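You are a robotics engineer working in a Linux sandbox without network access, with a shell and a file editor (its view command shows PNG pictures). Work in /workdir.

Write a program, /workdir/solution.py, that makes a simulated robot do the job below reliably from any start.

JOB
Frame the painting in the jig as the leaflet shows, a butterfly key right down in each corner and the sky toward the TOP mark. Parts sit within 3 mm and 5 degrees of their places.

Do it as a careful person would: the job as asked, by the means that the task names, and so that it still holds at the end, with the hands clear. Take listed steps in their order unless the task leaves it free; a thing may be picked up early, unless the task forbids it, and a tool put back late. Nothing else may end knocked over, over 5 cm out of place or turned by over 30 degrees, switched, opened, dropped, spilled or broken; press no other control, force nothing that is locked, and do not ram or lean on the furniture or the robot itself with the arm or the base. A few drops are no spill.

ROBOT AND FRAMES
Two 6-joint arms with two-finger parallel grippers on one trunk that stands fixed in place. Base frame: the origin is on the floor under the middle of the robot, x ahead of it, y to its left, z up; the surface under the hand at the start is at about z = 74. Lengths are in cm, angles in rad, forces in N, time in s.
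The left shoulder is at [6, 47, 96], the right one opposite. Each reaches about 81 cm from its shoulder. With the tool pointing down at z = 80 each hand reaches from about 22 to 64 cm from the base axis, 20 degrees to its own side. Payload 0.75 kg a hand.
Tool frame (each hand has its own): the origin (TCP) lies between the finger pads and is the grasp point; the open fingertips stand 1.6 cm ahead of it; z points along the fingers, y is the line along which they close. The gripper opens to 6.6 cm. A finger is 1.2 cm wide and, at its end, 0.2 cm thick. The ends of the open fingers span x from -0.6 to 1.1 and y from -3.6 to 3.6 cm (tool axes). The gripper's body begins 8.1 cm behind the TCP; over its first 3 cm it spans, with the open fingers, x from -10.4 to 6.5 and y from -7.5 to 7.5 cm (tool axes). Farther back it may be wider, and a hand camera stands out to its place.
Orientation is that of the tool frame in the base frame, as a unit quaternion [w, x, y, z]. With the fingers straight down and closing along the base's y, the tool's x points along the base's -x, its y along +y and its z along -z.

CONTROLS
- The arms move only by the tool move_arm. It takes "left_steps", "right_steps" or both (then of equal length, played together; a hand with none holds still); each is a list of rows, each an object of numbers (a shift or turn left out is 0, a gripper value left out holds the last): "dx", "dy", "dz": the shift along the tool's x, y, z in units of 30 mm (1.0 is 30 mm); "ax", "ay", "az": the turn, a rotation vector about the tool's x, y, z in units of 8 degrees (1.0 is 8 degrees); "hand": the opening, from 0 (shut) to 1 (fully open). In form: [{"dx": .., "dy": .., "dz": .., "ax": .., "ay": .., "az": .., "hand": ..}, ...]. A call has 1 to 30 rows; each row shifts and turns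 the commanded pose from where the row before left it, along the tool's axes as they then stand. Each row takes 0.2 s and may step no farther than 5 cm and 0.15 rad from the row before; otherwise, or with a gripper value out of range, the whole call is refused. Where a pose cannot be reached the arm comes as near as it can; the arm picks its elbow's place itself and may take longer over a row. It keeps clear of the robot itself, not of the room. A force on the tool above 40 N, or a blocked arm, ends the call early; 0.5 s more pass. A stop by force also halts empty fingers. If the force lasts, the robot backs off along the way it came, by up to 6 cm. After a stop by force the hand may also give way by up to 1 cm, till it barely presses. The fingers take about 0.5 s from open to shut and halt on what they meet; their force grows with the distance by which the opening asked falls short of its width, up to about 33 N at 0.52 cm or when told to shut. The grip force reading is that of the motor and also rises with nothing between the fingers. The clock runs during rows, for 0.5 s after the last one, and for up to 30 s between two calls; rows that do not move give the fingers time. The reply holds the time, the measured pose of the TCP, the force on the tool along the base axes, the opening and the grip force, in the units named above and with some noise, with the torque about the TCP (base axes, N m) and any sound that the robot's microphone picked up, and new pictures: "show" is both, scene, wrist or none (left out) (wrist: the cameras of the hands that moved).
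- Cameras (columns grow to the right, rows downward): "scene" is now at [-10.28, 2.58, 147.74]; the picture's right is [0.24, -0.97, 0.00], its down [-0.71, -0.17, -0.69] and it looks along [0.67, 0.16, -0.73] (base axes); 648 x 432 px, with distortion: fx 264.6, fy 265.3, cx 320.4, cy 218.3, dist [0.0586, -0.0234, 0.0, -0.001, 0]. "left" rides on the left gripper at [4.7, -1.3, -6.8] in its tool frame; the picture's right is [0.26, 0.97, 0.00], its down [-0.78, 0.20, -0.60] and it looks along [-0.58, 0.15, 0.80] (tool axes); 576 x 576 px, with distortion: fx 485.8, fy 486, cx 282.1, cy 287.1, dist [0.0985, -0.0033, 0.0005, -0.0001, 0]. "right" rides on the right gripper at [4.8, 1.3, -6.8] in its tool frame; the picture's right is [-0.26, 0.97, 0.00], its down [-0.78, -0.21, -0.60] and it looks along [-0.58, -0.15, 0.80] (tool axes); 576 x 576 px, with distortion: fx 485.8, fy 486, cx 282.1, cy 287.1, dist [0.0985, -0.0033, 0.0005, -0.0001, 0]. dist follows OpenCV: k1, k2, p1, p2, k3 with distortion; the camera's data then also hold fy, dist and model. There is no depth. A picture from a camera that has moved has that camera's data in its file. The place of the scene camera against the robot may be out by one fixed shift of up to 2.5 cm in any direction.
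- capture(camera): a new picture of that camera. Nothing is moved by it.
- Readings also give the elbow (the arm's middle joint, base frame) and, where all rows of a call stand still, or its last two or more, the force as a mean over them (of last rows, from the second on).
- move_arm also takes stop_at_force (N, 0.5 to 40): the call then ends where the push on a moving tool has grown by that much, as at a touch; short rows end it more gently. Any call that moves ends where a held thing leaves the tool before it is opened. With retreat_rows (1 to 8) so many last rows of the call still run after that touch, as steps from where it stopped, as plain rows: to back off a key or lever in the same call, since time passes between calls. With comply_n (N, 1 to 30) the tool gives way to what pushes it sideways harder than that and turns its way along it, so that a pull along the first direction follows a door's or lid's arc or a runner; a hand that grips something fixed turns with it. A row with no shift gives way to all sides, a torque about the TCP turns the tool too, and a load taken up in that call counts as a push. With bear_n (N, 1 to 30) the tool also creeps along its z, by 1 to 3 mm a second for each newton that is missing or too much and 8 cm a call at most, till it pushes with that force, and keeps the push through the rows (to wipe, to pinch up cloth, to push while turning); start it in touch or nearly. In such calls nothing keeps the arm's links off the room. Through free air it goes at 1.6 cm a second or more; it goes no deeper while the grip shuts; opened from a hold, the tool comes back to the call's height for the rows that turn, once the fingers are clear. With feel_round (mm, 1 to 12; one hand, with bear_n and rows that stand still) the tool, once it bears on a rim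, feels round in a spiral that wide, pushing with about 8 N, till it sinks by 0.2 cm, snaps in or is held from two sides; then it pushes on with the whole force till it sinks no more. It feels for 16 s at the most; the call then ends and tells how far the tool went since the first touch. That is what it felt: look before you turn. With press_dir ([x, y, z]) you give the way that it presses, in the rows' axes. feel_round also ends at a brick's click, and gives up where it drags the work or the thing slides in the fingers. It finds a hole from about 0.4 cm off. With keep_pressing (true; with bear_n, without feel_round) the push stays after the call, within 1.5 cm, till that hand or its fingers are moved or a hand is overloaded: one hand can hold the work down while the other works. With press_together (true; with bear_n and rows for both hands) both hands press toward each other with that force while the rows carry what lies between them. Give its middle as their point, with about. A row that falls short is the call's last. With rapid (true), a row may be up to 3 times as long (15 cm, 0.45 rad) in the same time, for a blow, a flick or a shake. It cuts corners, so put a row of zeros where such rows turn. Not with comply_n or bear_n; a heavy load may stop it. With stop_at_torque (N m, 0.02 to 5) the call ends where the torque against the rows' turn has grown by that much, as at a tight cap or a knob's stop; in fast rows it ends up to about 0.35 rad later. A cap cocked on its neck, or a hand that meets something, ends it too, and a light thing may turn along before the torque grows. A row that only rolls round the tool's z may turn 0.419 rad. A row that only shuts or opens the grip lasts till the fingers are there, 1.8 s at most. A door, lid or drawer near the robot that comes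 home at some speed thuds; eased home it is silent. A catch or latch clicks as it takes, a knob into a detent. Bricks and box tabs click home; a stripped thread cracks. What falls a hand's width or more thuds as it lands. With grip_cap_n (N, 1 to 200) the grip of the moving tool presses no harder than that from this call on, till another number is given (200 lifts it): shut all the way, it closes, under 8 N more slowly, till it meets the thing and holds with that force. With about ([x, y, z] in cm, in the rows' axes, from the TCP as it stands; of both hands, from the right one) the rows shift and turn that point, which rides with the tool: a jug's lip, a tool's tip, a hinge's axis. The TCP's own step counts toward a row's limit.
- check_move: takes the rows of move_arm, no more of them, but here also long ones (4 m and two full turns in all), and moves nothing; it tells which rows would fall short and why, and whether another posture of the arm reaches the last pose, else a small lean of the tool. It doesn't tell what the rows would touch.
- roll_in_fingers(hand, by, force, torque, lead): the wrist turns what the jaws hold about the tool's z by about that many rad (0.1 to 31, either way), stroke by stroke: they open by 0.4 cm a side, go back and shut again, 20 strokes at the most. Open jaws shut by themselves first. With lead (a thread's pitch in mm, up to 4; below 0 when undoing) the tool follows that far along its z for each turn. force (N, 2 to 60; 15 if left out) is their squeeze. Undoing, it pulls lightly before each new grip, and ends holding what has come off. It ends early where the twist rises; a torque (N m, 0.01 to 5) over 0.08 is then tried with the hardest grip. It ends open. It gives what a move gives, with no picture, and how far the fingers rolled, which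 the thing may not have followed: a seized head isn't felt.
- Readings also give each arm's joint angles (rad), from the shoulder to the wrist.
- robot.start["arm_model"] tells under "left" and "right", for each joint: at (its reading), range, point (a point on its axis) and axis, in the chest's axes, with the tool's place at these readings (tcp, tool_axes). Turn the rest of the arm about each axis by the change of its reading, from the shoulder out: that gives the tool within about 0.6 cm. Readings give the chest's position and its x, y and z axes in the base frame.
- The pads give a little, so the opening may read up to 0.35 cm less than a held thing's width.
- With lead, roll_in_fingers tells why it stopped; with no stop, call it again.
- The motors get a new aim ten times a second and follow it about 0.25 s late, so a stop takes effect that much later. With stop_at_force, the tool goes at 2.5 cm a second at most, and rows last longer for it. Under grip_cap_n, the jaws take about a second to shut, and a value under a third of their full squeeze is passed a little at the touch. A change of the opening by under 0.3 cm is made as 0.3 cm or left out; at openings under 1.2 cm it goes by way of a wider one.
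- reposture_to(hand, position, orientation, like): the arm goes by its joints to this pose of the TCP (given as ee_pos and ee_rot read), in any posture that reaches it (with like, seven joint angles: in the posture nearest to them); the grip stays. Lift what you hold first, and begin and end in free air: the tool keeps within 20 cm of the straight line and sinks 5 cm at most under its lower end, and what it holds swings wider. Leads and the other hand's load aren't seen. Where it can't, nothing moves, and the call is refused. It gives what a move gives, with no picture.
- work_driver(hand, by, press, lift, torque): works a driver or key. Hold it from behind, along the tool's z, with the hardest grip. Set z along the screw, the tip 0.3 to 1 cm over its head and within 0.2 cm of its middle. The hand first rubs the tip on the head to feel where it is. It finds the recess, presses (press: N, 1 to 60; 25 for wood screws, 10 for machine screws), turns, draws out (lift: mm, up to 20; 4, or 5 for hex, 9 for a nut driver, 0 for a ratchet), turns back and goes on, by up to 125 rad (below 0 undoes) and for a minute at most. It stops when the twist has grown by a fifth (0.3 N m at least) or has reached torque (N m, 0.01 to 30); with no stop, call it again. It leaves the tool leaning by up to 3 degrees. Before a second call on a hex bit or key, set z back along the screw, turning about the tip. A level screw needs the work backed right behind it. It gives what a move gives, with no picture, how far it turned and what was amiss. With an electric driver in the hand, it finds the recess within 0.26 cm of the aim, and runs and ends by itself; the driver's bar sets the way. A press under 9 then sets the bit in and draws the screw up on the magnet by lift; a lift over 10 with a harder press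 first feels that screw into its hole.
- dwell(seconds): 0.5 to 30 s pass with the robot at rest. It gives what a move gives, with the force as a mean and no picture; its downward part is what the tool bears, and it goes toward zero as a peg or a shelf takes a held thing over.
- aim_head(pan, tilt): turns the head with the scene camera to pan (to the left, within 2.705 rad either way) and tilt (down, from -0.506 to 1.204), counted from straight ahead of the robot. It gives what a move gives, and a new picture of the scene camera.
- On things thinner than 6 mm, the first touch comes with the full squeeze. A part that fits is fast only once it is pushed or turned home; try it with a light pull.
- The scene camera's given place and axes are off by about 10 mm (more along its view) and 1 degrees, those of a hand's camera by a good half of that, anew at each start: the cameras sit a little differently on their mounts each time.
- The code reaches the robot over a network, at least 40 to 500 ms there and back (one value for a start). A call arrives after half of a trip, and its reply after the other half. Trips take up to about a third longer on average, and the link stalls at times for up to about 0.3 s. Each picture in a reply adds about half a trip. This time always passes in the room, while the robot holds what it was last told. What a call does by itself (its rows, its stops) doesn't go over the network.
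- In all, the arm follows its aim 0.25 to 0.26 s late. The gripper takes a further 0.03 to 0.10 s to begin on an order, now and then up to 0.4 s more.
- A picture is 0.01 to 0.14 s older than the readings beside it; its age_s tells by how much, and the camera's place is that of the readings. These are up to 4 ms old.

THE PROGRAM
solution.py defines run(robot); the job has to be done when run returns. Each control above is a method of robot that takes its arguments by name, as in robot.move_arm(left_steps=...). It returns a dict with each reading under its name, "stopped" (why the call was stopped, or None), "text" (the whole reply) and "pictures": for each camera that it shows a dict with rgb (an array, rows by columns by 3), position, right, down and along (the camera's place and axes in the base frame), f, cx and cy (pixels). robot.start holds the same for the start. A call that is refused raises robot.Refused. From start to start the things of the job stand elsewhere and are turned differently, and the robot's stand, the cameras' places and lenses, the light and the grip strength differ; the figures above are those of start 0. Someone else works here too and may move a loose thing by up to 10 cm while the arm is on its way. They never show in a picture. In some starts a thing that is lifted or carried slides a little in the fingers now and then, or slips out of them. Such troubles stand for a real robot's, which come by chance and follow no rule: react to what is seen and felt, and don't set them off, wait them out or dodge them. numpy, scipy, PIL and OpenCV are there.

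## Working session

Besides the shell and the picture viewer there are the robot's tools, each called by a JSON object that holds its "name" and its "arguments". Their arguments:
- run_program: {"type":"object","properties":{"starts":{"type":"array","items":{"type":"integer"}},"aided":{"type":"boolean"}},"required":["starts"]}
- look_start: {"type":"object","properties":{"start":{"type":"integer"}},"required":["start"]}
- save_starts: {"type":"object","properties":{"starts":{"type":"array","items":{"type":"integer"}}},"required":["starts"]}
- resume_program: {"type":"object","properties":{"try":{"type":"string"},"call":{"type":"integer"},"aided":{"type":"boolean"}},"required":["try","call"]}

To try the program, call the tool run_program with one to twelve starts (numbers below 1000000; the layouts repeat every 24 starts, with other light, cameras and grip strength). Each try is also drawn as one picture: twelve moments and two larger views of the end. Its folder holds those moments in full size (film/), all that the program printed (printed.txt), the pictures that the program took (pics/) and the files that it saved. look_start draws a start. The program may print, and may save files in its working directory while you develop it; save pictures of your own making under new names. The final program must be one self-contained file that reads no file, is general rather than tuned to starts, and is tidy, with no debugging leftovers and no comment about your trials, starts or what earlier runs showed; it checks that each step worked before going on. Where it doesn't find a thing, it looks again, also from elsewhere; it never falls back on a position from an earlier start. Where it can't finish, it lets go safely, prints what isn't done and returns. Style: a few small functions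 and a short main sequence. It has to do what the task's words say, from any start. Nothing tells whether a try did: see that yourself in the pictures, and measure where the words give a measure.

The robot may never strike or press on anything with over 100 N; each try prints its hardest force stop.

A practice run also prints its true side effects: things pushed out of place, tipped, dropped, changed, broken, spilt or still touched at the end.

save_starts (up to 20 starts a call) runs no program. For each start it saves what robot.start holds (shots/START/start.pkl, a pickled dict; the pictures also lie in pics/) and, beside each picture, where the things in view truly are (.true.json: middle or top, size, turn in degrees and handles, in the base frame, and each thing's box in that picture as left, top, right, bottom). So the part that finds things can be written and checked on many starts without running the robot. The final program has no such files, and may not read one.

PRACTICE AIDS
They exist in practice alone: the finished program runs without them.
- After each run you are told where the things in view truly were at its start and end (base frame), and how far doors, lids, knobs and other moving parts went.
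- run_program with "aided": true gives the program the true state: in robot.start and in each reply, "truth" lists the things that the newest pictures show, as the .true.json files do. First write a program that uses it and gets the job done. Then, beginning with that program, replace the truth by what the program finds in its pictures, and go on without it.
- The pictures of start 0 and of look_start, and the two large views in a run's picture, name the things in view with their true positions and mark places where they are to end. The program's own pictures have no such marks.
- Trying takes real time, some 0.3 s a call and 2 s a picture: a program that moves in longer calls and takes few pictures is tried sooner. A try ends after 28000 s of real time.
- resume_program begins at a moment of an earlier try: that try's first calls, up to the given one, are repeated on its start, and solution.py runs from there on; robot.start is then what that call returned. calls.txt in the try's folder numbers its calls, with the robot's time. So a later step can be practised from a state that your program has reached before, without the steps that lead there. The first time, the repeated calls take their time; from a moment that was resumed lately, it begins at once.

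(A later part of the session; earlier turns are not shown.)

```bash
cd /workdir && ls && wc -l src/* && ls runs | tail -30 && cat dev/build.py
```

```text
__pycache__
dev
pics
runs
shots
solution.py
src
start0
    80 src/a_geometry.py
   169 src/b_shapes.py
   221 src/c_vision.py
    66 src/d_kinematics.py
    90 src/e_finding.py
   302 src/f_arm.py
    70 src/g_maps.py
   348 src/h_bench.py
   320 src/i_plan.py
   272 src/j_search.py
   327 src/k_skills.py
   106 src/z_main.py
  2371 total
036_start142
036_start143
036_start144
036_start145
036_start146
036_start158
037_start143
038_start143
039_start147
039_start148
039_start149
039_start150
039_start151
039_start152
039_start153
039_start154
039_start162
039_start167
040_start149
041_start155
041_start156
041_start157
041_start159
041_start160
041_start161
041_start163
041_start164
041_start165
041_start166
042_start165
"""build.py [final] [stop=NAME] [resume=STATEFILE] [extra.py]: concatenates src modules (and the debug hooks) into solution.py"""
import glob,sys,os,base64
os.chdir('/workdir')
opt=dict((a.split('=',1)+[1])[:2] for a in sys.argv[1:])
s=''.join(open(f).read() for f in sorted(glob.glob('src/[a-z]_*.py'))).rstrip()+'\n'
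if 'final' not in opt:
    blob=base64.b64encode(open(opt['resume'],'rb').read()) if 'resume' in opt else None
    s+='\n\nSTOP_BEFORE = %r\nRESUME = %r\n'%(opt.get('stop'),blob)+open('dev/x_debug.py').read()
    s+=''.join(open(f).read() for f in opt if f.endswith('.py'))
open('solution.py','w').write(s); compile(s,'solution.py','exec')
```

```bash
cd /workdir && cat src/h_bench.py
```

```text
# ---------------------------------------------------------------- the job and what is known of it

SEEN, GLIMPSED = 0.35, 1.5  # how far off a loose part may be when a hand camera, or only the head, has seen it

# Where a part goes, in the jig's frame; its offsets from there at the last look and when it is let go;
# how far beside that way it may be; the rails that it rests on.
Place = namedtuple("Place", "name kind pose way slack rails")


def rail_place(name, quarter):
    along_blocks, between_mitres = [(0, -0.02, 1.05), (0, -0.07, 0)], [(0, -0.36, 2.0), (0, 0.03, 0)]
    return Place(name, RAILS, turn(2, quarter * np.pi / 2) @ shift(y=-HALF),
                 along_blocks if quarter % 2 else between_mitres, 0.13, ())


def key_place(name, angle, *rails):
    pose = turn(2, angle * DEG) @ planar(HALF * np.sqrt(2) - SOCKET_FROM_TIP, 0, SOCKET_FLOOR, np.pi / 2)
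    return Place(name, KEYS, pose, [(0, 0, 1.37), (0, 0, 0.55)], 0.08, rails)


def straight_down(place):
    """The same place, reached without any care for what is next to it."""
    return place._replace(way=np.outer((1, 0), place.pose[2, :3]), slack=0.5)


TOP, BOTTOM, LEFT, RIGHT = FRAME = (rail_place("top rail", 1), rail_place("bottom rail", 3),
                                    rail_place("left rail", 2), rail_place("right rail", 0))
SOCKETS = (key_place("top right key", -45, TOP, RIGHT), key_place("top left key", 45, TOP, LEFT),
           key_place("bottom right key", -135, BOTTOM, RIGHT), key_place("bottom left key", 135, BOTTOM, LEFT))
PICTURE = (Place("barn panel", BARNS, shift(0, 3, LEDGE_TOP), [(0, 0, 1.2), (0, 0, 0.1)], 0.13, FRAME),
           Place("spruce panel", SPRUCES, shift(0, -3, LEDGE_TOP), [(0, -0.03, 1.2), (0, 0.02, 0.65)], 0.13, FRAME))
PLACES = (*FRAME, *SOCKETS, *PICTURE)


class Part:
    """A rail, key or panel. `doubt` is how far off its pose may be."""

    def __init__(self, kind, pose, doubt):
        self.kind, self.shape, self.pose, self.doubt = kind, kind.shape, pose, doubt
        self.misfits = 0  # how often it has been found not to sit right

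    def middle(self):
        return carry(self.pose, self.shape.middle)

    def spun(self, spin):
        """Its pose after a turn about its middle by a rotation vector."""
        return screw(np.r_[0, 0, 0, spin], self.middle()) @ self.pose

    def on_table(self):
        return np.allclose(self.pose, self.shape.resting(self.pose, TABLE), atol=1e-3)

    def play(self, doubt, rise=0.0):
        """Twists by which it may lie elsewhere on its floor, or be lifted off it."""
        half = self.shape.size / 2
        turns = 0.6 * np.array([rise, rise, doubt]) / np.maximum(half[[1, 0, 0]], (1.1, 1.1, 2.5))
        return wobble(planar(*self.middle(), yaw_of(self.pose)), [doubt, doubt, rise], turns)


class Bench:
    """The arms, the jig, the parts and what else stands about."""

    def __init__(self, robot):
        self.robot = robot
        self.arms = [Arm(robot, "left"), Arm(robot, "right")]
        self.jig, self.extent, self.head_fix = None, np.zeros(GRID.shape[:2], bool), np.eye(4)
        self.obstacles = np.full(GRID.shape[:2], TABLE + 16, np.float32)
        self.loose, self.fitted = [], {}
        self.fallen, self.unfound = [], []
        self.lost_at, self.key_fell, self.setbacks = np.zeros(3), False, Counter()

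    def fixed(self):
        return [self.jig, *self.fitted.values()] if self.jig else []

    def bodies(self, without=None):
        return [body for body in self.fixed() + self.loose if body is not without]

    def unfilled(self):
        return [place for place in PLACES if place.name not in self.fitted]

    def unkeyed(self):
        """The places of the fitted rails that no key holds yet."""
        keyed = {rail.name for place in SOCKETS if place.name in self.fitted for rail in place.rails}
        return [place for place in FRAME if place.name in self.fitted and place.name not in keyed]

    def missing(self, kind):
        """How many parts of a kind are not accounted for."""
        known = [*self.fitted.values(), *(part for part in self.loose if part.doubt <= SEEN)]
        return sum(place.kind is kind for place in PLACES) - sum(part.kind is kind for part in known)

    def known(self, without=None):
        return [body for body in self.bodies(without) if getattr(body, "doubt", 0) <= SEEN]

    def lose(self, part):
        """Keep of a part only where it last was. If that was not on the table, it may have fallen anyhow."""
        self.lost_at = part.middle()
        self.loose = [other for other in self.loose if other is not part]
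        self.fitted = {name: other for name, other in self.fitted.items() if other is not part}
        if part.on_table():
            self.loose.append(Part(part.kind, part.pose, GLIMPSED))
        else:
            self.fallen.append(part)
            self.key_fell |= part.kind is KEYS

    def goal(self, place):
        """Where a part belongs, given how the jig and the rails under it lie."""
        frames = [self.fitted[rail.name].pose @ inv(rail.pose) for rail in place.rails] or [self.jig.pose]
        return flattened(np.mean(frames, axis=0), self.jig.pose[2, 3]) @ place.pose

    def room(self, without=None):
        """Height maps with a tight, an easy and a wide margin round everything.

        The head overrates low things, so the tight map takes them to be no higher than the parts.
        """
        low = cv2.erode(np.minimum(self.obstacles, TABLE + 2), disc(0.5 / CELL))
        least = np.where(self.extent & (self.obstacles < TABLE + 8), low, self.obstacles)
        return [cv2.dilate(raised(floor, self.bodies(without)), disc(margin / CELL))
                for floor, margin in ((least, 0.25), (self.obstacles, 0.75), (self.obstacles, 2))]


def overlaps(part, bodies, share=0.1):
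    """Whether more than a share of a part, seen from above, lies over one of some bodies."""
    middle = part.shape.middle
    inside = np.concatenate([middle + size * (part.shape.points[::3] - middle) for size in (0.3, 0.6, 0.8)])
    inside = carry(part.pose, inside)
    for body in bodies:
        inside[:, 2] = carry(body.pose, body.shape.solids[0].mean(0))[2]
        if (body.shape.gap(carry(inv(body.pose), inside)) < 0).mean() > share:
            return True
    return False


def clearance(part, bodies):
    """How far a part is from the nearest of some bodies or the table; below zero where it reaches into one."""
    points = carry(part.pose, np.r_[part.shape.points, [solid.mean(0) for solid in part.shape.solids]])
    return min(points[:, 2].min() - TABLE, *(b.shape.gap(carry(inv(b.pose), points)).min() for b in bodies))


def flattened(pose, z):
    return planar(pose[0, 3], pose[1, 3], z, yaw_of(pose))


def apart(a, b):
    return norm(a[:2, 3] - b[:2, 3])


# ---------------------------------------------------------------- looking with a hand

MATCH = 0.42  # least score of a true match


def matches(fit, least=MATCH):
    return fit.score > least and fit.count >= 20


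def in_sight(picture, body, border=4):
    """The share of a body that lies within a picture."""
    return picture.shows(picture.project(carry(body.pose, body.shape.points)), border).mean()


def in_hand(arm):
    if arm.held:
        arm.held.pose = arm.tool() @ arm.grip
    return [arm.held] if arm.held else []


def check_grip(bench, arm, picture):
    """Measure how the held part sits in the fingers: about as it was taken, unless it has slid."""
    tool, best = arm.tool(), None
    job = picture, [Body(arm.held.shape, tool @ arm.taken)], [*fingers(tool, arm.gap), *bench.fitted.values()]
    for play, rock in ((1, 2.5 if arm.held.kind is KEYS else 1), (4, 4), (10, 7)):
        modes = wobble(tool @ shift(TIP[0], 0, 1.2), [0.1 * play, 0.06, 0.08 * play],
                       np.array([rock, 1.5 * play, rock]) * DEG)
        fit = align([job], modes)
        if matches(fit, best.score + 0.05 if best else MATCH):
            best, arm.grip = fit, inv(tool) @ fit.motion @ job[1][0].pose
            arm.taken = arm.grip if play > 1 else arm.taken
        if fit.score > 0.65:
            break


def expect(bench, arm, picture, part):
    """Match a rail that should lie in the jig. Give up a free one if a good view shows nothing like it there."""
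    fit = align([(picture, [part], bench.bodies(part) + in_hand(arm))], part.play(0.12))
    free = part in bench.loose + [bench.fitted[place.name] for place in bench.unkeyed()]
    if free and picture.anchored and fit.count > 120 and fit.score < 0.31:
        bench.lose(part)
        raise Trouble(f"a {part.kind.name} in the jig has been shifted")
    return fit


def check_hand(bench, arm, picture):
    """Measure where the hand is from the jig and what is in it, and then how the rails have shifted."""
    fit = align([(picture, bench.fixed(), bench.loose + in_hand(arm))], arm.modes())
    picture.anchored = matches(fit, 0.36) and fit.count >= 40
    if not picture.anchored:
        return
    rails = [part for part in bench.fitted.values() if part.kind is RAILS and in_sight(picture, part) > 0.08]
    arm.learn(picture, fit, wobble(arm.tool(), 0.15, 0.5 * DEG) if rails else STILL)
    for body, play in [(bench.jig, STILL)] * bool(rails) + [(rail, rail.play(0.12)) for rail in rails]:
        fit = align([(picture, [body], bench.bodies(body) + in_hand(arm))], np.r_[arm.modes(), play])
        if matches(fit) and fit.count > 60:
            arm.learn(picture, fit, play)
    for rail in rails:
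        fit = expect(bench, arm, picture, rail)
        if matches(fit) and fit.count > 60:
            rail.pose = fit.motion @ rail.pose


def stands_out(picture, body, others):
    """Whether a picture shows a body in a warmer colour than the table, and no timber round about it."""
    colours = against_table(picture)
    warmth, free = colours[..., 0] - colours[..., 2], picture.clear & ~picture.silhouette(others, 3)
    around = picture.silhouette([body], 12) & ~picture.silhouette([body], 5) & free
    return (np.median(warmth[picture.silhouette([body]) & picture.clear]) > 0.03
            and (warmth[around] > 0.14).sum() <= 0.25 * around.sum())


def pale_on_rails(bench, picture, least=1.6):
    """Mask of the pixels that should show a fitted rail, but are much paler than most of those."""
    rails = picture.silhouette([part for part in bench.fitted.values() if part.kind is RAILS]) & picture.clear
    light = picture.smooth.mean(-1)
    return rails & (light > least * np.median(light[rails])) if rails.any() else rails


def is_socket(bench, picture, key):
    """Whether what looks like a key is only the dark socket of its shape."""
    rails = [part for part in bench.fitted.values() if part.kind is RAILS]
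    both = picture.silhouette([key]) & picture.silhouette(rails) & picture.clear
    return both.sum() > 200 and pale_on_rails(bench, picture, 1.3)[both].mean() < 0.25


def check_in_jig(bench, picture, part, floor, doubt):
    """Measure how a part lies in the jig: flat on its floor, unless the picture clearly tells otherwise."""
    def attempt(guess, rise):
        fit = align([(picture, [guess], bench.bodies(part))], guess.play(doubt, rise))
        return fit, Body(part.shape, fit.motion @ guess.pose)

    fit, found = attempt(Part(part.kind, flattened(part.pose, floor), SEEN), 0)
    other, askew = attempt(part, 0.08 if part.kind is KEYS else 0.3)
    lift = (carry(askew.pose, part.shape.corners) - part.shape.corners)[:, 2].max() - floor
    if other.score > fit.score + 0.05 and (lift > 0.17 or not matches(fit, 0.5)):
        fit, found = other, askew
    if not (picture.anchored and matches(fit)):
        return False
    if part.kind is KEYS and (fit.score < 0.5 or is_socket(bench, picture, found)):
        return False
    part.pose = found.pose
    return True


def name_panel(picture, part):
    """Give a panel the motif and the way up that its colours show."""
    colours, mixes = against_table(picture), RANDOM.dirichlet(np.full(4, 0.5), 300)

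    def agreement(kind, pose):
        total = 0
        for colour, weight, outline in kind.patches:
            pixels = picture.project(carry(pose, mixes @ level(outline, PANEL_HEIGHT)))
            u, v = pixels[picture.shows(pixels)].round().astype(int).T
            total += weight * likeness(colours[v, u], colour).sum()
        return total

    ways = itertools.product((BARNS, SPRUCES), (part.pose, part.pose @ turn(2, np.pi)))
    part.kind, part.pose = max(ways, key=lambda way: agreement(*way))


def unexplained(bench, picture):
    """Mask of the pixels that show neither edges of known things, nor known keys, nor the jig's bolts and label."""
    known, drawn = bench.known(), np.zeros(picture.rgb.shape[:2], np.uint8)
    u, v = picture.project(Outline(picture, known, [], np.eye(4)).points).round().astype(int).T
    drawn[v, u] = 1
    covered = picture.silhouette([Body(TRIMMINGS, bench.jig.pose), *(b for b in known if b.shape is KEY)], 3)
    return ~covered & (cv2.dilate(drawn, disc(3)) == 0)


def own_edges(bench, picture, body):
    """The share of a body's outline that lies on edges which nothing known accounts for."""
    outline = Outline(picture, [body], bench.known(), np.eye(4))
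    pixels = picture.project(outline.points)
    offsets, strengths = outline.edges(pixels, 1.5)
    return np.mean(strengths * np.exp(-offsets ** 2) * picture.shows(pixels, mask=unexplained(bench, picture)))


def is_fallen_key(bench, picture, key):
    """Whether a key that is matched at a socket is pale, and one elsewhere has edges of its own."""
    if any(norm((carry(bench.jig.pose, place.pose[:3, 3]) - key.middle())[:2]) < 1 for place in SOCKETS):
        return not is_socket(bench, picture, key)
    return own_edges(bench, picture, key) > 0.35


def is_new_part(bench, picture, part, found, fit, flat):
    """Whether a first match is beyond doubt: it rests on enough edges, takes up free room, and has its colour."""
    behind_something = lookup(cv2.erode(bench.obstacles, disc(3.5 / CELL)), found.middle()) > TABLE + 9
    if (fit.score - 0.3) * np.sqrt(fit.count) < 2.3 or behind_something:
        return False
    if flat:
        return (not overlaps(found, bench.known(part))
                and (part.kind is not KEYS or fit.score > 0.6 or stands_out(picture, found, bench.bodies(part))))
    return (-0.4 < clearance(found, bench.known(part)) < 0.6
            and (part.kind is not KEYS or is_fallen_key(bench, picture, found))
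            and (part.kind is not RAILS or own_edges(bench, picture, found) > 0.2))


OVERTURNED = shift(z=KEY_HEIGHT) @ turn(0, np.pi)


def check_part(bench, arm, picture, part, guesses=None, flat=True):
    """Measure where a loose part lies, starting from some guesses. The table tells the hand's height too."""
    flat, new = flat and part.on_table(), part.doubt > SEEN
    rise = 0 if flat else 0.25 * part.doubt * np.sqrt(part.shape.size[0])

    def attempt(pose):
        guess = Part(part.kind, pose, part.doubt)
        fit = align([(picture, [guess], bench.bodies(part))], np.r_[arm.modes(), guess.play(part.doubt, rise)])
        return fit, Part(part.kind, fit.motion @ pose, part.doubt)

    fit, found = max(map(attempt, guesses or [part.pose]), key=lambda pair: pair[0].score * (pair[0].count >= 45))
    if part.kind is KEYS and (bench.key_fell or found.pose[2, 2] < 0.9):
        other = attempt(inv(fit.motion) @ found.pose @ OVERTURNED)
        if other[0].score > fit.score + 0.02:
            fit, found = other
    if fit.score < (0.52 if new else 0.47) or fit.count < 45:
        return False
    if new and not is_new_part(bench, picture, part, found, fit, flat):
        return False
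    if flat:
        seen, guess = inv(picture.pose) @ found.pose, Part(part.kind, inv(fit.motion) @ found.pose, SEEN)
        arm.learn(picture, fit, guess.play(2 * part.doubt, 0.02))
        found.pose = picture.pose @ seen
    resting = part.shape.resting(found.pose, TABLE)
    lift = np.abs(carry(found.pose - resting, part.shape.corners)[:, 2]).max()
    part.pose, part.doubt = resting if flat or lift < 0.5 else found.pose, SEEN
    if new and part.shape is PANEL:
        name_panel(picture, part)
    return True


def observe(bench, arm):
    """Take a picture with a hand and learn from it how that hand and its load stand."""
    picture = arm.look()
    if arm.held:
        check_grip(bench, arm, picture)
    picture.blank(fingers(arm.tool(), arm.gap) + in_hand(arm))
    check_hand(bench, arm, picture)
    in_hand(arm)
    return picture
```

```bash
cd /workdir && cat src/k_skills.py src/z_main.py
```

```text
# ---------------------------------------------------------------- picking and putting

def rise(arm, height=3.0):
    """Lift the tool straight up, or as nearly so as the arm can."""
    try:
        stops = [arm.joints(shift(z=share * height) @ arm.tool()) for share in (0.5, 1)]
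    except Trouble:
        stops = [np.clip(arm.q + height * LIFT, LOWEST + 0.03, HIGHEST - 0.03)]
    arm.follow(stops, 1.0)


def feel_table(arm):
    """Lower the open fingertips lightly onto the table, which tells how high the hand is."""
    tips, start = finger_points(arm.gap), arm.tool()
    heights = carry(start, tips)[:, 2]
    lowest = tips[heights < heights.min() + 0.1].mean(0)
    arm.slide(shift(z=TABLE - 0.9 - heights.min()) @ start, 0.4)
    arm.learn_height(lowest, TABLE - 0.04)
    arm.slide(start)


def loosen(arm):
    """Ease the grip for a moment, so that a key can settle: upright on its floor, or into the socket below it."""
    arm.fingers_to(arm.gap + 0.6)
    arm.fingers_to(0)


def close_on(arm, part, grip):
    """Shut the fingers on a part. Tells whether they hold it as planned."""
    try:
        arm.fingers_to(0)
        if part.kind is KEYS and not grip.skew.any():
            loosen(arm)
    except Trouble:
        return False
    return arm.gap > 0.6 and abs(arm.gap + 0.05 - grip.width) < 0.4 + 2 * norm(grip.skew)


def see_again(bench, arm, part):
    """Look whether a part still lies about where it did, and measure it anew."""
    picture, before = observe(bench, arm), part.pose
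    if not check_part(bench, arm, picture, part):
        bench.lose(part)
        raise Trouble(f"the {part.kind.name} is not where it was")
    if apart(before, part.pose) > 2 or norm(between(before, part.pose)[3:]) > 15 * DEG:
        raise Trouble(f"the {part.kind.name} has moved")


def straddle(bench, arm, part, grip):
    """Bring the open fingers to both sides of a part, looking twice on the way down."""
    way = (part.spun(grip.skew) @ grip.tool)[:3, :3] @ SIGHT
    glide = Glide(arm, lambda: part.spun(grip.skew) @ grip.tool, way)
    depth = carry(part.pose, part.shape.corners)[:, 2].max() - carry(glide.pose(0), finger_points(0))[:, 2].min()
    far, near, hover = np.array([6.5, 3.2, min(depth + 0.4, 2.2)]) / -way[2]
    travel(bench, arm, arm.joints(glide.pose(far)), OPEN)
    for stop, gap in ((near, OPEN), (hover, grip.opening)):
        see_again(bench, arm, part)
        glide.to(stop, gap)
    if part.on_table() and (part.kind is KEYS or abs(grip.tool[2, 1]) > 0.2):
        feel_table(arm)
        glide.to(hover)
        check_part(bench, arm, observe(bench, arm), part)
    glide.settle(hover, 0.12)
    glide.on(hover)
    if glide.miss(0)[1] > 0.15:
        glide.on(0)


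def pick(bench, arm, part, grip):
    """Take a part and lift it."""
    straddle(bench, arm, part, grip)
    if not close_on(arm, part, grip):
        arm.fingers_to(grip.opening)
        rise(arm)
        raise Trouble(f"the grip on the {part.kind.name} failed")
    bench.loose.remove(part)
    arm.held = part
    arm.grip = arm.taken = inv(arm.tool()) @ part.spun(grip.skew)
    rise(arm)


def line_up(bench, arm, glide, hover, slack):
    """Bring the held part to the start of its last stretch, until a picture shows it right there."""
    corners, grip, heights = arm.held.shape.corners, arm.grip, bench.room()[0]
    for attempt in range(12):
        if over(heights, glide.pose(0), BODY) < 0.2:
            raise Trouble(f"the {arm.held.kind.name} sits so that the hand has no room to put it down")
        glide.to(hover)
        if glide.miss(hover, carry(arm.grip, corners))[0] < 1.5 * slack + 0.01 * attempt:
            observe(bench, arm)
        if glide.blocked > 1 or abs(between(grip, arm.grip)[3]) > 12 * DEG:
            raise Trouble(f"something is in the way of the {arm.held.kind.name}")
        beside, above = glide.miss(hover, carry(arm.grip, corners))
        if beside < slack + 0.01 * attempt and -0.15 < above < 0.3:
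            return
    raise Trouble(f"the {arm.held.kind.name} cannot be lined up")


def come_near(bench, arm, glide, hover):
    """Bring the held part toward the start of its last stretch, looking twice on the way."""
    travel(bench, arm, arm.joints(glide.pose(hover + 3.3)))
    observe(bench, arm)
    glide.to(hover + 1.2)
    observe(bench, arm)


def look_past(bench, arm):
    """Draw back, and look from both sides at what the held part has hidden."""
    rise(arm, 4.0)
    arm.unsettle()
    for q in arm.rough_joints(arm.tool() @ np.array([shift(y=2.5), shift(y=-2.5)])):
        if within_limits(q, SPARE):
            travel(bench, arm, q)
            observe(bench, arm)


def lower_key(bench, arm, glide, hover, place):
    """Push the held key into its socket until the fingertips meet the rails. One held by its waist may drop in, too."""
    rim = bench.goal(place)[2, 3] + RAIL_TOP - SOCKET_FLOOR
    for _ in range(4):
        line_up(bench, arm, glide, hover, place.slack)
        glide.on(hover, force=15)
        observe(bench, arm)
        if carry(arm.tool(), finger_points(arm.gap))[:, 2].min() < rim + 0.2:
            return arm.held.pose[2, 3] < rim - 0.15
        if arm.gap < 1.6:
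            line_up(bench, arm, glide, hover, place.slack)
            loosen(arm)
            observe(bench, arm)
            if glide.miss(0)[1] < 0.33:
                return True
    return False


def lower(bench, arm, glide, hover, place):
    """Set the held part down. Where it meets something on the way, have a better look and try again."""
    for attempt in range(3):
        if attempt:
            look_past(bench, arm)
            come_near(bench, arm, glide, hover)
        line_up(bench, arm, glide, hover, place.slack)
        glide.on(hover, (0.1 + place.slack / 2) * (place.way[1][2] == 0))
        if glide.miss(0)[1] < max(0.25, 1.5 * place.slack):
            return True
    return False


def put(bench, arm, place):
    """Bring the held part in along its way, watching both it and its place, and let go once it is down."""
    first, last = np.array(place.way)
    observe(bench, arm)
    glide = Glide(arm, lambda: bench.goal(place) @ shift(*last) @ inv(arm.grip),
                  bench.goal(place)[:3, :3] @ (last - first))
    hover = norm(last - first)
    come_near(bench, arm, glide, hover)
    if not (lower_key if place.kind is KEYS and place.rails else lower)(bench, arm, glide, hover, place):
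        raise Trouble(f"the {place.kind.name} does not go in")
    part = let_go(bench, arm)
    if place.name == "table":
        part.pose = part.shape.resting(part.pose, TABLE)


def let_go(bench, arm):
    """Open the fingers a little and draw them up. Tells the part that they held."""
    part, = in_hand(arm)
    arm.held = None
    bench.loose.append(part)
    arm.fingers_to(min(arm.gap + 1.1, OPEN))
    rise(arm)
    return part


# ---------------------------------------------------------------- pushing and pressing

def prods(steepness):
    """Orientations of the shut fingers, with the tip at the origin, and what speaks against each."""
    heading, lean, roll = (v.ravel() * DEG for v in np.meshgrid(
        np.arange(0, 360, 15), (0, 8, 16, 24, 30, 36, 42), np.arange(0, 360, 90)))
    tools = pointing(heading, lean) @ turn(2, roll)
    view = np.arccos(-(tools[:, :3, :3] @ [-0.6, 0, 0.8])[:, 2])
    tools = tools @ shift(*-TIP)
    tools[:, 2, 3] -= over(np.zeros((1, 1)), tools, finger_points(0))
    return tools, steepness * (lean / (30 * DEG)) ** 2 + view / (40 * DEG)


def best_prod(bench, part, spots, tools, costs):
    """The arm and orientation that suit best to bring the fingertips to all of some spots."""
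    room, choices = bench.room(without=part), []
    poses = np.array([shift(*point) @ tools for point in spots])
    for arm in bench.arms:
        total = costs + awkwardness(arm, room, poses, 0).max(0)
        total += 0.15 * np.nan_to_num(np.abs(arm.rough_joints(poses[0]) - arm.q).sum(1))
        choices.append((total.min(), arm, tools[total.argmin()]))
    cost, arm, tool = min(choices, key=lambda choice: choice[0])
    if not np.isfinite(cost):
        raise Trouble(f"no hand can get at the {part.kind.name} to push it")
    return arm, tool


def press(bench, part, top, force):
    """Press a point of a part straight down with the shut fingertips. Tells the arm and how low they got."""
    arm, tool = best_prod(bench, part, [top + (0, 0, 4), top + (0, 0, 0.1)], *prods(2))
    corners = carry(tool, finger_points(0))
    lowest = corners[corners[:, 2] < 0.08].mean(0)
    glide = Glide(arm, lambda: shift(*top - lowest) @ tool, np.array([0, 0, -1.0]))
    travel(bench, arm, arm.joints(glide.pose(4)), 0)
    observe(bench, arm)
    glide.to(1.8)
    glide.to(0.5)
    glide.settle(0.5, 0.15)
    glide.on(0.5, 0.2)
    height = arm.bear(carry(inv(tool), lowest), force)
    rise(arm)
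    return arm, height


def tips_of(bench, rail, place):
    """The two tips of a rail, in the frame of its place."""
    return carry(inv(bench.goal(place)) @ rail.pose, [(-HALF, 0, 0), (HALF, 0, 0)])


def can_be_pushed(bench, part, place):
    """Whether a part is a rail that lies too far in, or has its mitres free."""
    mitres_free = place.name in (TOP.name, BOTTOM.name) and not {LEFT.name, RIGHT.name} & set(bench.fitted)
    return part.kind is RAILS and (tips_of(bench, part, place)[:, 1].max() > 0.15 or mitres_free)


def where_to_push(tips):
    """A point on a rail's inner face or on a mitre, the normal there, and the tip that is nearer to its place."""
    if tips[:, 1].max() > 0.15:
        end = 1 if tips[1, 1] > tips[0, 1] else -1
        face, normal = np.array([1.3 * end, RAIL_FACE, 1.0]), np.array([0, 1, 0])
    else:
        end = np.sign(tips[:, 0].sum())
        face, normal = np.array([6.65 * end, 2.4, 1.0]), np.array([end, 1, 0]) / np.sqrt(2)
    return face, normal, np.array([-end * HALF, 0, 0])


def swing(start, goal, pivot):
    """Poses on the way to a goal, turning about a point of the part while that point goes straight."""
    twist = np.r_[carry(goal, pivot) - carry(start, pivot), 0, 0, wrap(yaw_of(goal) - yaw_of(start))]
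    return [screw(twist * share, carry(start, pivot)) @ start for share in np.linspace(0, 1, 5)]


def push_rail(bench, rail, place):
    """Slide a rail toward its place with the shut fingertips. Tells the arm."""
    goal, (tools, costs) = bench.goal(place), prods(0.5)
    face, normal, pivot = where_to_push(tips_of(bench, rail, place))
    spots = [carry(pose, face + 0.3 * normal) for pose in swing(rail.pose, goal, pivot)[::2]]
    arm, tool = best_prod(bench, rail, [carry(rail.pose, face + normal) + (0, 0, 3), *spots],
                          tools, costs + 3 * np.abs(tools[:, 2, 0]))

    def touching(pose, clear=0.0):
        blade, outward = carry(tool, finger_points(0)), pose[:3, :3] @ normal
        low = blade[blade[:, 2] < 0.7]
        contact = low[(low @ outward).argmin()] * [1, 1, 0]
        return shift(*carry(pose, face) - contact + clear * outward) @ tool

    travel(bench, arm, arm.joints(shift(z=3) @ touching(rail.pose, 0.5)), 0)
    expect(bench, arm, observe(bench, arm), rail)
    arm.slide(touching(rail.pose, 0.5))
    for pose in swing(rail.pose, goal, pivot)[1:]:
        arm.slide(touching(pose), 0.4)
    if normal[0] == 0:
        arm.slide(touching(goal, -0.2), 0.4)
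    arm.slide(touching(goal, 0.3))
    rise(arm)
    return arm


def locate(bench, arm, part, place, doubt):
    """Measure how a part lies at its place: from where the hand is, else from farther off."""
    if arm.gap < OPEN - 0.3:
        arm.fingers_to(OPEN)
    picture = observe(bench, arm)
    for distance in (16, 24, None):
        if check_in_jig(bench, picture, part, bench.goal(place)[2, 3], doubt):
            return
        if distance:
            arm, picture = look_at(bench, part.middle(), distance, arm.q)
    bench.lose(part)
    raise Trouble(f"the {part.kind.name} is not where it was put")


def misfit(bench, part, place):
    """How far a part's worst corner is beside its place, and how far above it."""
    goals = [bench.goal(place) @ turn(2, half) for half in (0, np.pi * (part.kind is KEYS))]
    offs = [carry(part.pose, part.shape.corners) - carry(goal, part.shape.corners) for goal in goals]
    return min((norm(off[:, :2], axis=1).max(), off[:, 2].max()) for off in offs)


def seat_key(bench, arm, key, place):
    """Press a key until the fingertips feel its top as low as it can be, and see that it is there."""
    for force in (18, 26, 33):
        top = carry(bench.goal(place), (0, 0, KEY_HEIGHT))
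        arm, height = press(bench, key, top + (0, 0, 0.2), force)
        key.pose = shift(z=max(height - top[2], 0)) @ bench.goal(place)
        if height - top[2] < 0.17:
            break
    locate(bench, arm, key, place, 0.08)
    return -0.35 < height - top[2] < 0.2 and misfit(bench, key, place)[0] < 0.3


def seat_flat(bench, arm, part, place):
    """Push or press a rail or a panel until it is seen to lie flat in its place."""
    pressed, doubt = 0, 0.25
    for _ in range(6):
        locate(bench, arm, part, place, doubt)
        beside, above = misfit(bench, part, place)
        if above < (0.3 if part.kind is RAILS else 0.17):
            part.pose = flattened(part.pose, bench.goal(place)[2, 3])
            if beside < 0.24 or not can_be_pushed(bench, part, place):
                return beside < 0.36
            arm, doubt = push_rail(bench, part, place), 0.5
            part.pose = bench.goal(place)
        elif beside < 0.45 and pressed < 2:
            pressed += 1
            top = np.array([0, 1.5 * (part.kind is RAILS), part.shape.size[2]])
            arm, height = press(bench, part, carry(part.pose, top), 8 + 6 * pressed)
            if part.shape is PANEL and height < carry(bench.goal(place), top)[2] + 0.05:
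                part.pose = bench.goal(place)
                return True
        else:
            break
    return False


# ---------------------------------------------------------------- the job

def nearly_home(bench, part, place):
    """Whether a part lies so near to a place that a push may do."""
    beside, above = misfit(bench, part, place)
    return (part.kind is place.kind and part.doubt <= SEEN
            and beside < 0.45 and above < (1.25 if part.kind is KEYS else 0.75))


def bring(bench, place):
    """Put a part down at its place, by way of the table if need be. Tells the arm and the part."""
    for part in bench.loose:
        there = not part.on_table() and nearly_home(bench, part, place)
        if there and not (part.misfits and plan(bench, [part], place)):
            return bench.arms[0], part
    for _ in range(6):
        part, arm, grip, way = next_leg(bench, place)
        pick(bench, arm, part, grip)
        put(bench, arm, way)
        if way.name == place.name:
            return arm, part
    raise Trouble(f"the {place.kind.name} cannot be handed on")


def seat(bench, arm, part, place):
    """See to it that a part sits right at its place, and note it as fitted."""
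    if not (seat_key if part.kind is KEYS else seat_flat)(bench, arm, part, place):
        part.misfits += 1
        if part.misfits < 3 or not nearly_home(bench, part, place):
            raise Trouble(f"the {place.name} does not sit right")
        print(f"The {place.name} may not sit quite right.")
    bench.loose.remove(part)
    bench.fitted[place.name] = part


def review(bench, places):
    """Seat some parts anew, for they may have been knocked."""
    for place in places:
        bench.loose.append(bench.fitted.pop(place.name))
        seat(bench, bench.arms[0], bench.loose[-1], place)


def empty_hands(bench):
    """Leave both hands empty and clear of things. Tells whether a part had to be set aside."""
    holding = False
    for arm in bench.arms:
        if arm.held and arm.slipped:
            bench.lose(let_go(bench, arm))
        elif arm.tool()[2, 3] < TABLE + 6.3:
            rise(arm)
        if arm.held:
            put(bench, arm, set_aside(bench, arm))
            holding = True
    return holding


def fill_next(bench):
    """Clear up after any trouble, then fill the first place that is empty."""
    if empty_hands(bench):
        review(bench, bench.unkeyed())
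    while bench.fallen:
        lost = bench.fallen.pop()
        bench.unfound.append(lost)
        if bench.missing(lost.kind) <= 0 or find_fallen(bench, lost):
            bench.unfound.remove(lost)
    place = bench.unfilled()[0]
    seat(bench, *bring(bench, place), place)
    if not bench.unfilled():
        review(bench, [other for other in PICTURE if other is not place])


def note_trouble(bench, trouble):
    """Count a setback. What was lost and not found may be in the way, or be needed now, so it is sought again."""
    print(f"At the {bench.unfilled()[0].name}: {trouble}")
    bench.setbacks[bench.unfilled()[0].name] += 1
    if isinstance(trouble, DeadEnd) or any(arm.held and not arm.slipped for arm in bench.arms):
        bench.fallen, bench.unfound = bench.fallen + bench.unfound, []


def withdraw(bench):
    """Put down whatever is held, and park both arms."""
    for _ in range(3):
        try:
            empty_hands(bench)
            for arm in bench.arms:
                route(bench, arm, park_pose(arm))
            return
        except (Trouble, ValueError) as trouble:
            print("On withdrawing:", trouble)


def run(robot):
    """Fill the places in the leaflet's order, taking setbacks in stride up to a point."""
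    bench, patience, ready = Bench(robot), 24, False
    while bench.unfilled() and patience > 0:
        try:
            if not ready:
                get_bearings(bench)
                ready = True
            fill_next(bench)
        except (Trouble, ValueError) as trouble:
            note_trouble(bench, trouble)
            patience -= 9 if isinstance(trouble, DeadEnd) else 1
    withdraw(bench)
    if bench.unfilled():
        print("Not done:", ", ".join(place.name for place in bench.unfilled()))
```

```bash
cd /workdir && cat dev/t_panel.py; python3 dev/t_panel.py 039 041 2>&1 | tail -50
```

```text
import glob,re,sys
import numpy as np
N=r'([-\d.]+)'
for name in ('barn','spruce'):
  rows=[]
  for f in sorted(sum((glob.glob('runs/%s_*/log.txt'%r) for r in sys.argv[1:]),[])):
    t=open(f).read()
    for m in re.finditer(r'pick (\w+) %s panel [^\n]*tilt (\S+) x (\S+)[^\n]*\n((?:(?!\] pick ).)*?)\] put %s panel \(%s %s [^\n]*\n(.*?)(?=\n *\[\d+\] (?:put|####))'%(name,name,N,N),t,re.S):
        body=m[7]; lu=re.findall(r'=line_up \(%s %s'%(N,N),body); g=re.search(r'let_go \(%s %s %s'%(N,N,N),body)
        on=re.findall(r'\] on \w \S+ off \[ *%s +%s'%(N,N),body); on2=re.findall(r'=on \w \S+ off \[ *%s +%s +%s'%(N,N,N),body.split('let_go')[0])
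        k=re.search(r'=misfit \[[^\]]*\] off \(%s %s %s'%(N,N,N),body)
        if not(g and k): continue
        rows.append((f[5:17].replace('_start','_'),m[1][0],m[2],m[3],*on[0],*on2[-1],k[1],k[2],k[3],len(re.findall(r'\] press ',body))))
  A=np.array([[float(v) for v in r[4:]] for r in rows]); print(name,len(rows),'mean',A.mean(0).round(2),'sd',A.std(0).round(2))
  for r in rows:
      if r[-1]: print('  ',*r)
barn 18 mean [-0.01 -0.01 -0.01 -0.01 -0.04  0.01 -0.    0.02  0.06] sd [0.06 0.06 0.07 0.07 0.09 0.05 0.12 0.08 0.23]
   039_147 r -40 0.6 0.06 0.01 0.09 0.1 0. 0.11 0.42 0.37 1
spruce 20 mean [0.   0.01 0.03 0.04 0.02 0.16 0.05 0.28 0.85] sd [0.05 0.07 0.09 0.08 0.11 0.16 0.05 0.21 0.48]
   039_147 r -18 0.3 -0.01 -0.07 0.06 -0.04 -0.09 0.11 -0.05 0.17 1
   039_148 r -18 0.3 0.06 -0.05 -0. 0.1 -0.07 0.09 0.01 0.13 1
   039_149 r -10 0.2 -0.05 0.01 -0.16 -0.03 -0.05 0.24 -0.00 0.25 1
   039_150 r -18 0.3 -0.01 0.12 0.1 0.16 0.12 0.35 0.03 0.42 1
   039_151 r -10 0.2 -0. -0.07 0.07 -0.05 0.03 0.01 0.07 0.38 1
   039_152 r -18 0.3 -0.01 0.1 0.03 0.19 0.23 0.37 0.10 0.56 1
   039_153 r -18 0.3 0.08 -0.06 0.12 0.14 -0.11 0.09 0.03 0.17 1
   039_154 r -10 -0.2 -0.1 -0.04 -0.16 -0.08 0.01 -0.19 0.12 0.19 1
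   039_162 r -18 0.3 0.02 0.09 0.17 0.1 0.2 0.33 0.10 0.63 1
   041_155 r -18 0.3 0.02 0.12 0.16 0.07 0.13 0.34 0.05 0.50 1
   041_156 r -18 0.3 0.09 -0.01 0.18 0.15 0.14 0.24 0.09 0.67 2
   041_157 r -18 0.3 -0.02 0.07 0.03 0.01 -0.01 0.22 0.09 0.23 1
   041_159 r -18 0.3 0.05 0.06 -0.03 -0.06 -0.1 0.31 0.05 0.40 1
   041_161 r -18 0.3 0.01 0.09 -0.02 0.03 -0.12 0.27 0.06 0.43 1
   041_163 r -18 0.3 -0.07 -0.01 -0.04 0.03 -0.03 0.00 0.13 0.20 1
   041_166 r -10 0.2 -0.09 -0.02 -0.04 0.15 0.18 0.30 0.07 0.35 1
```

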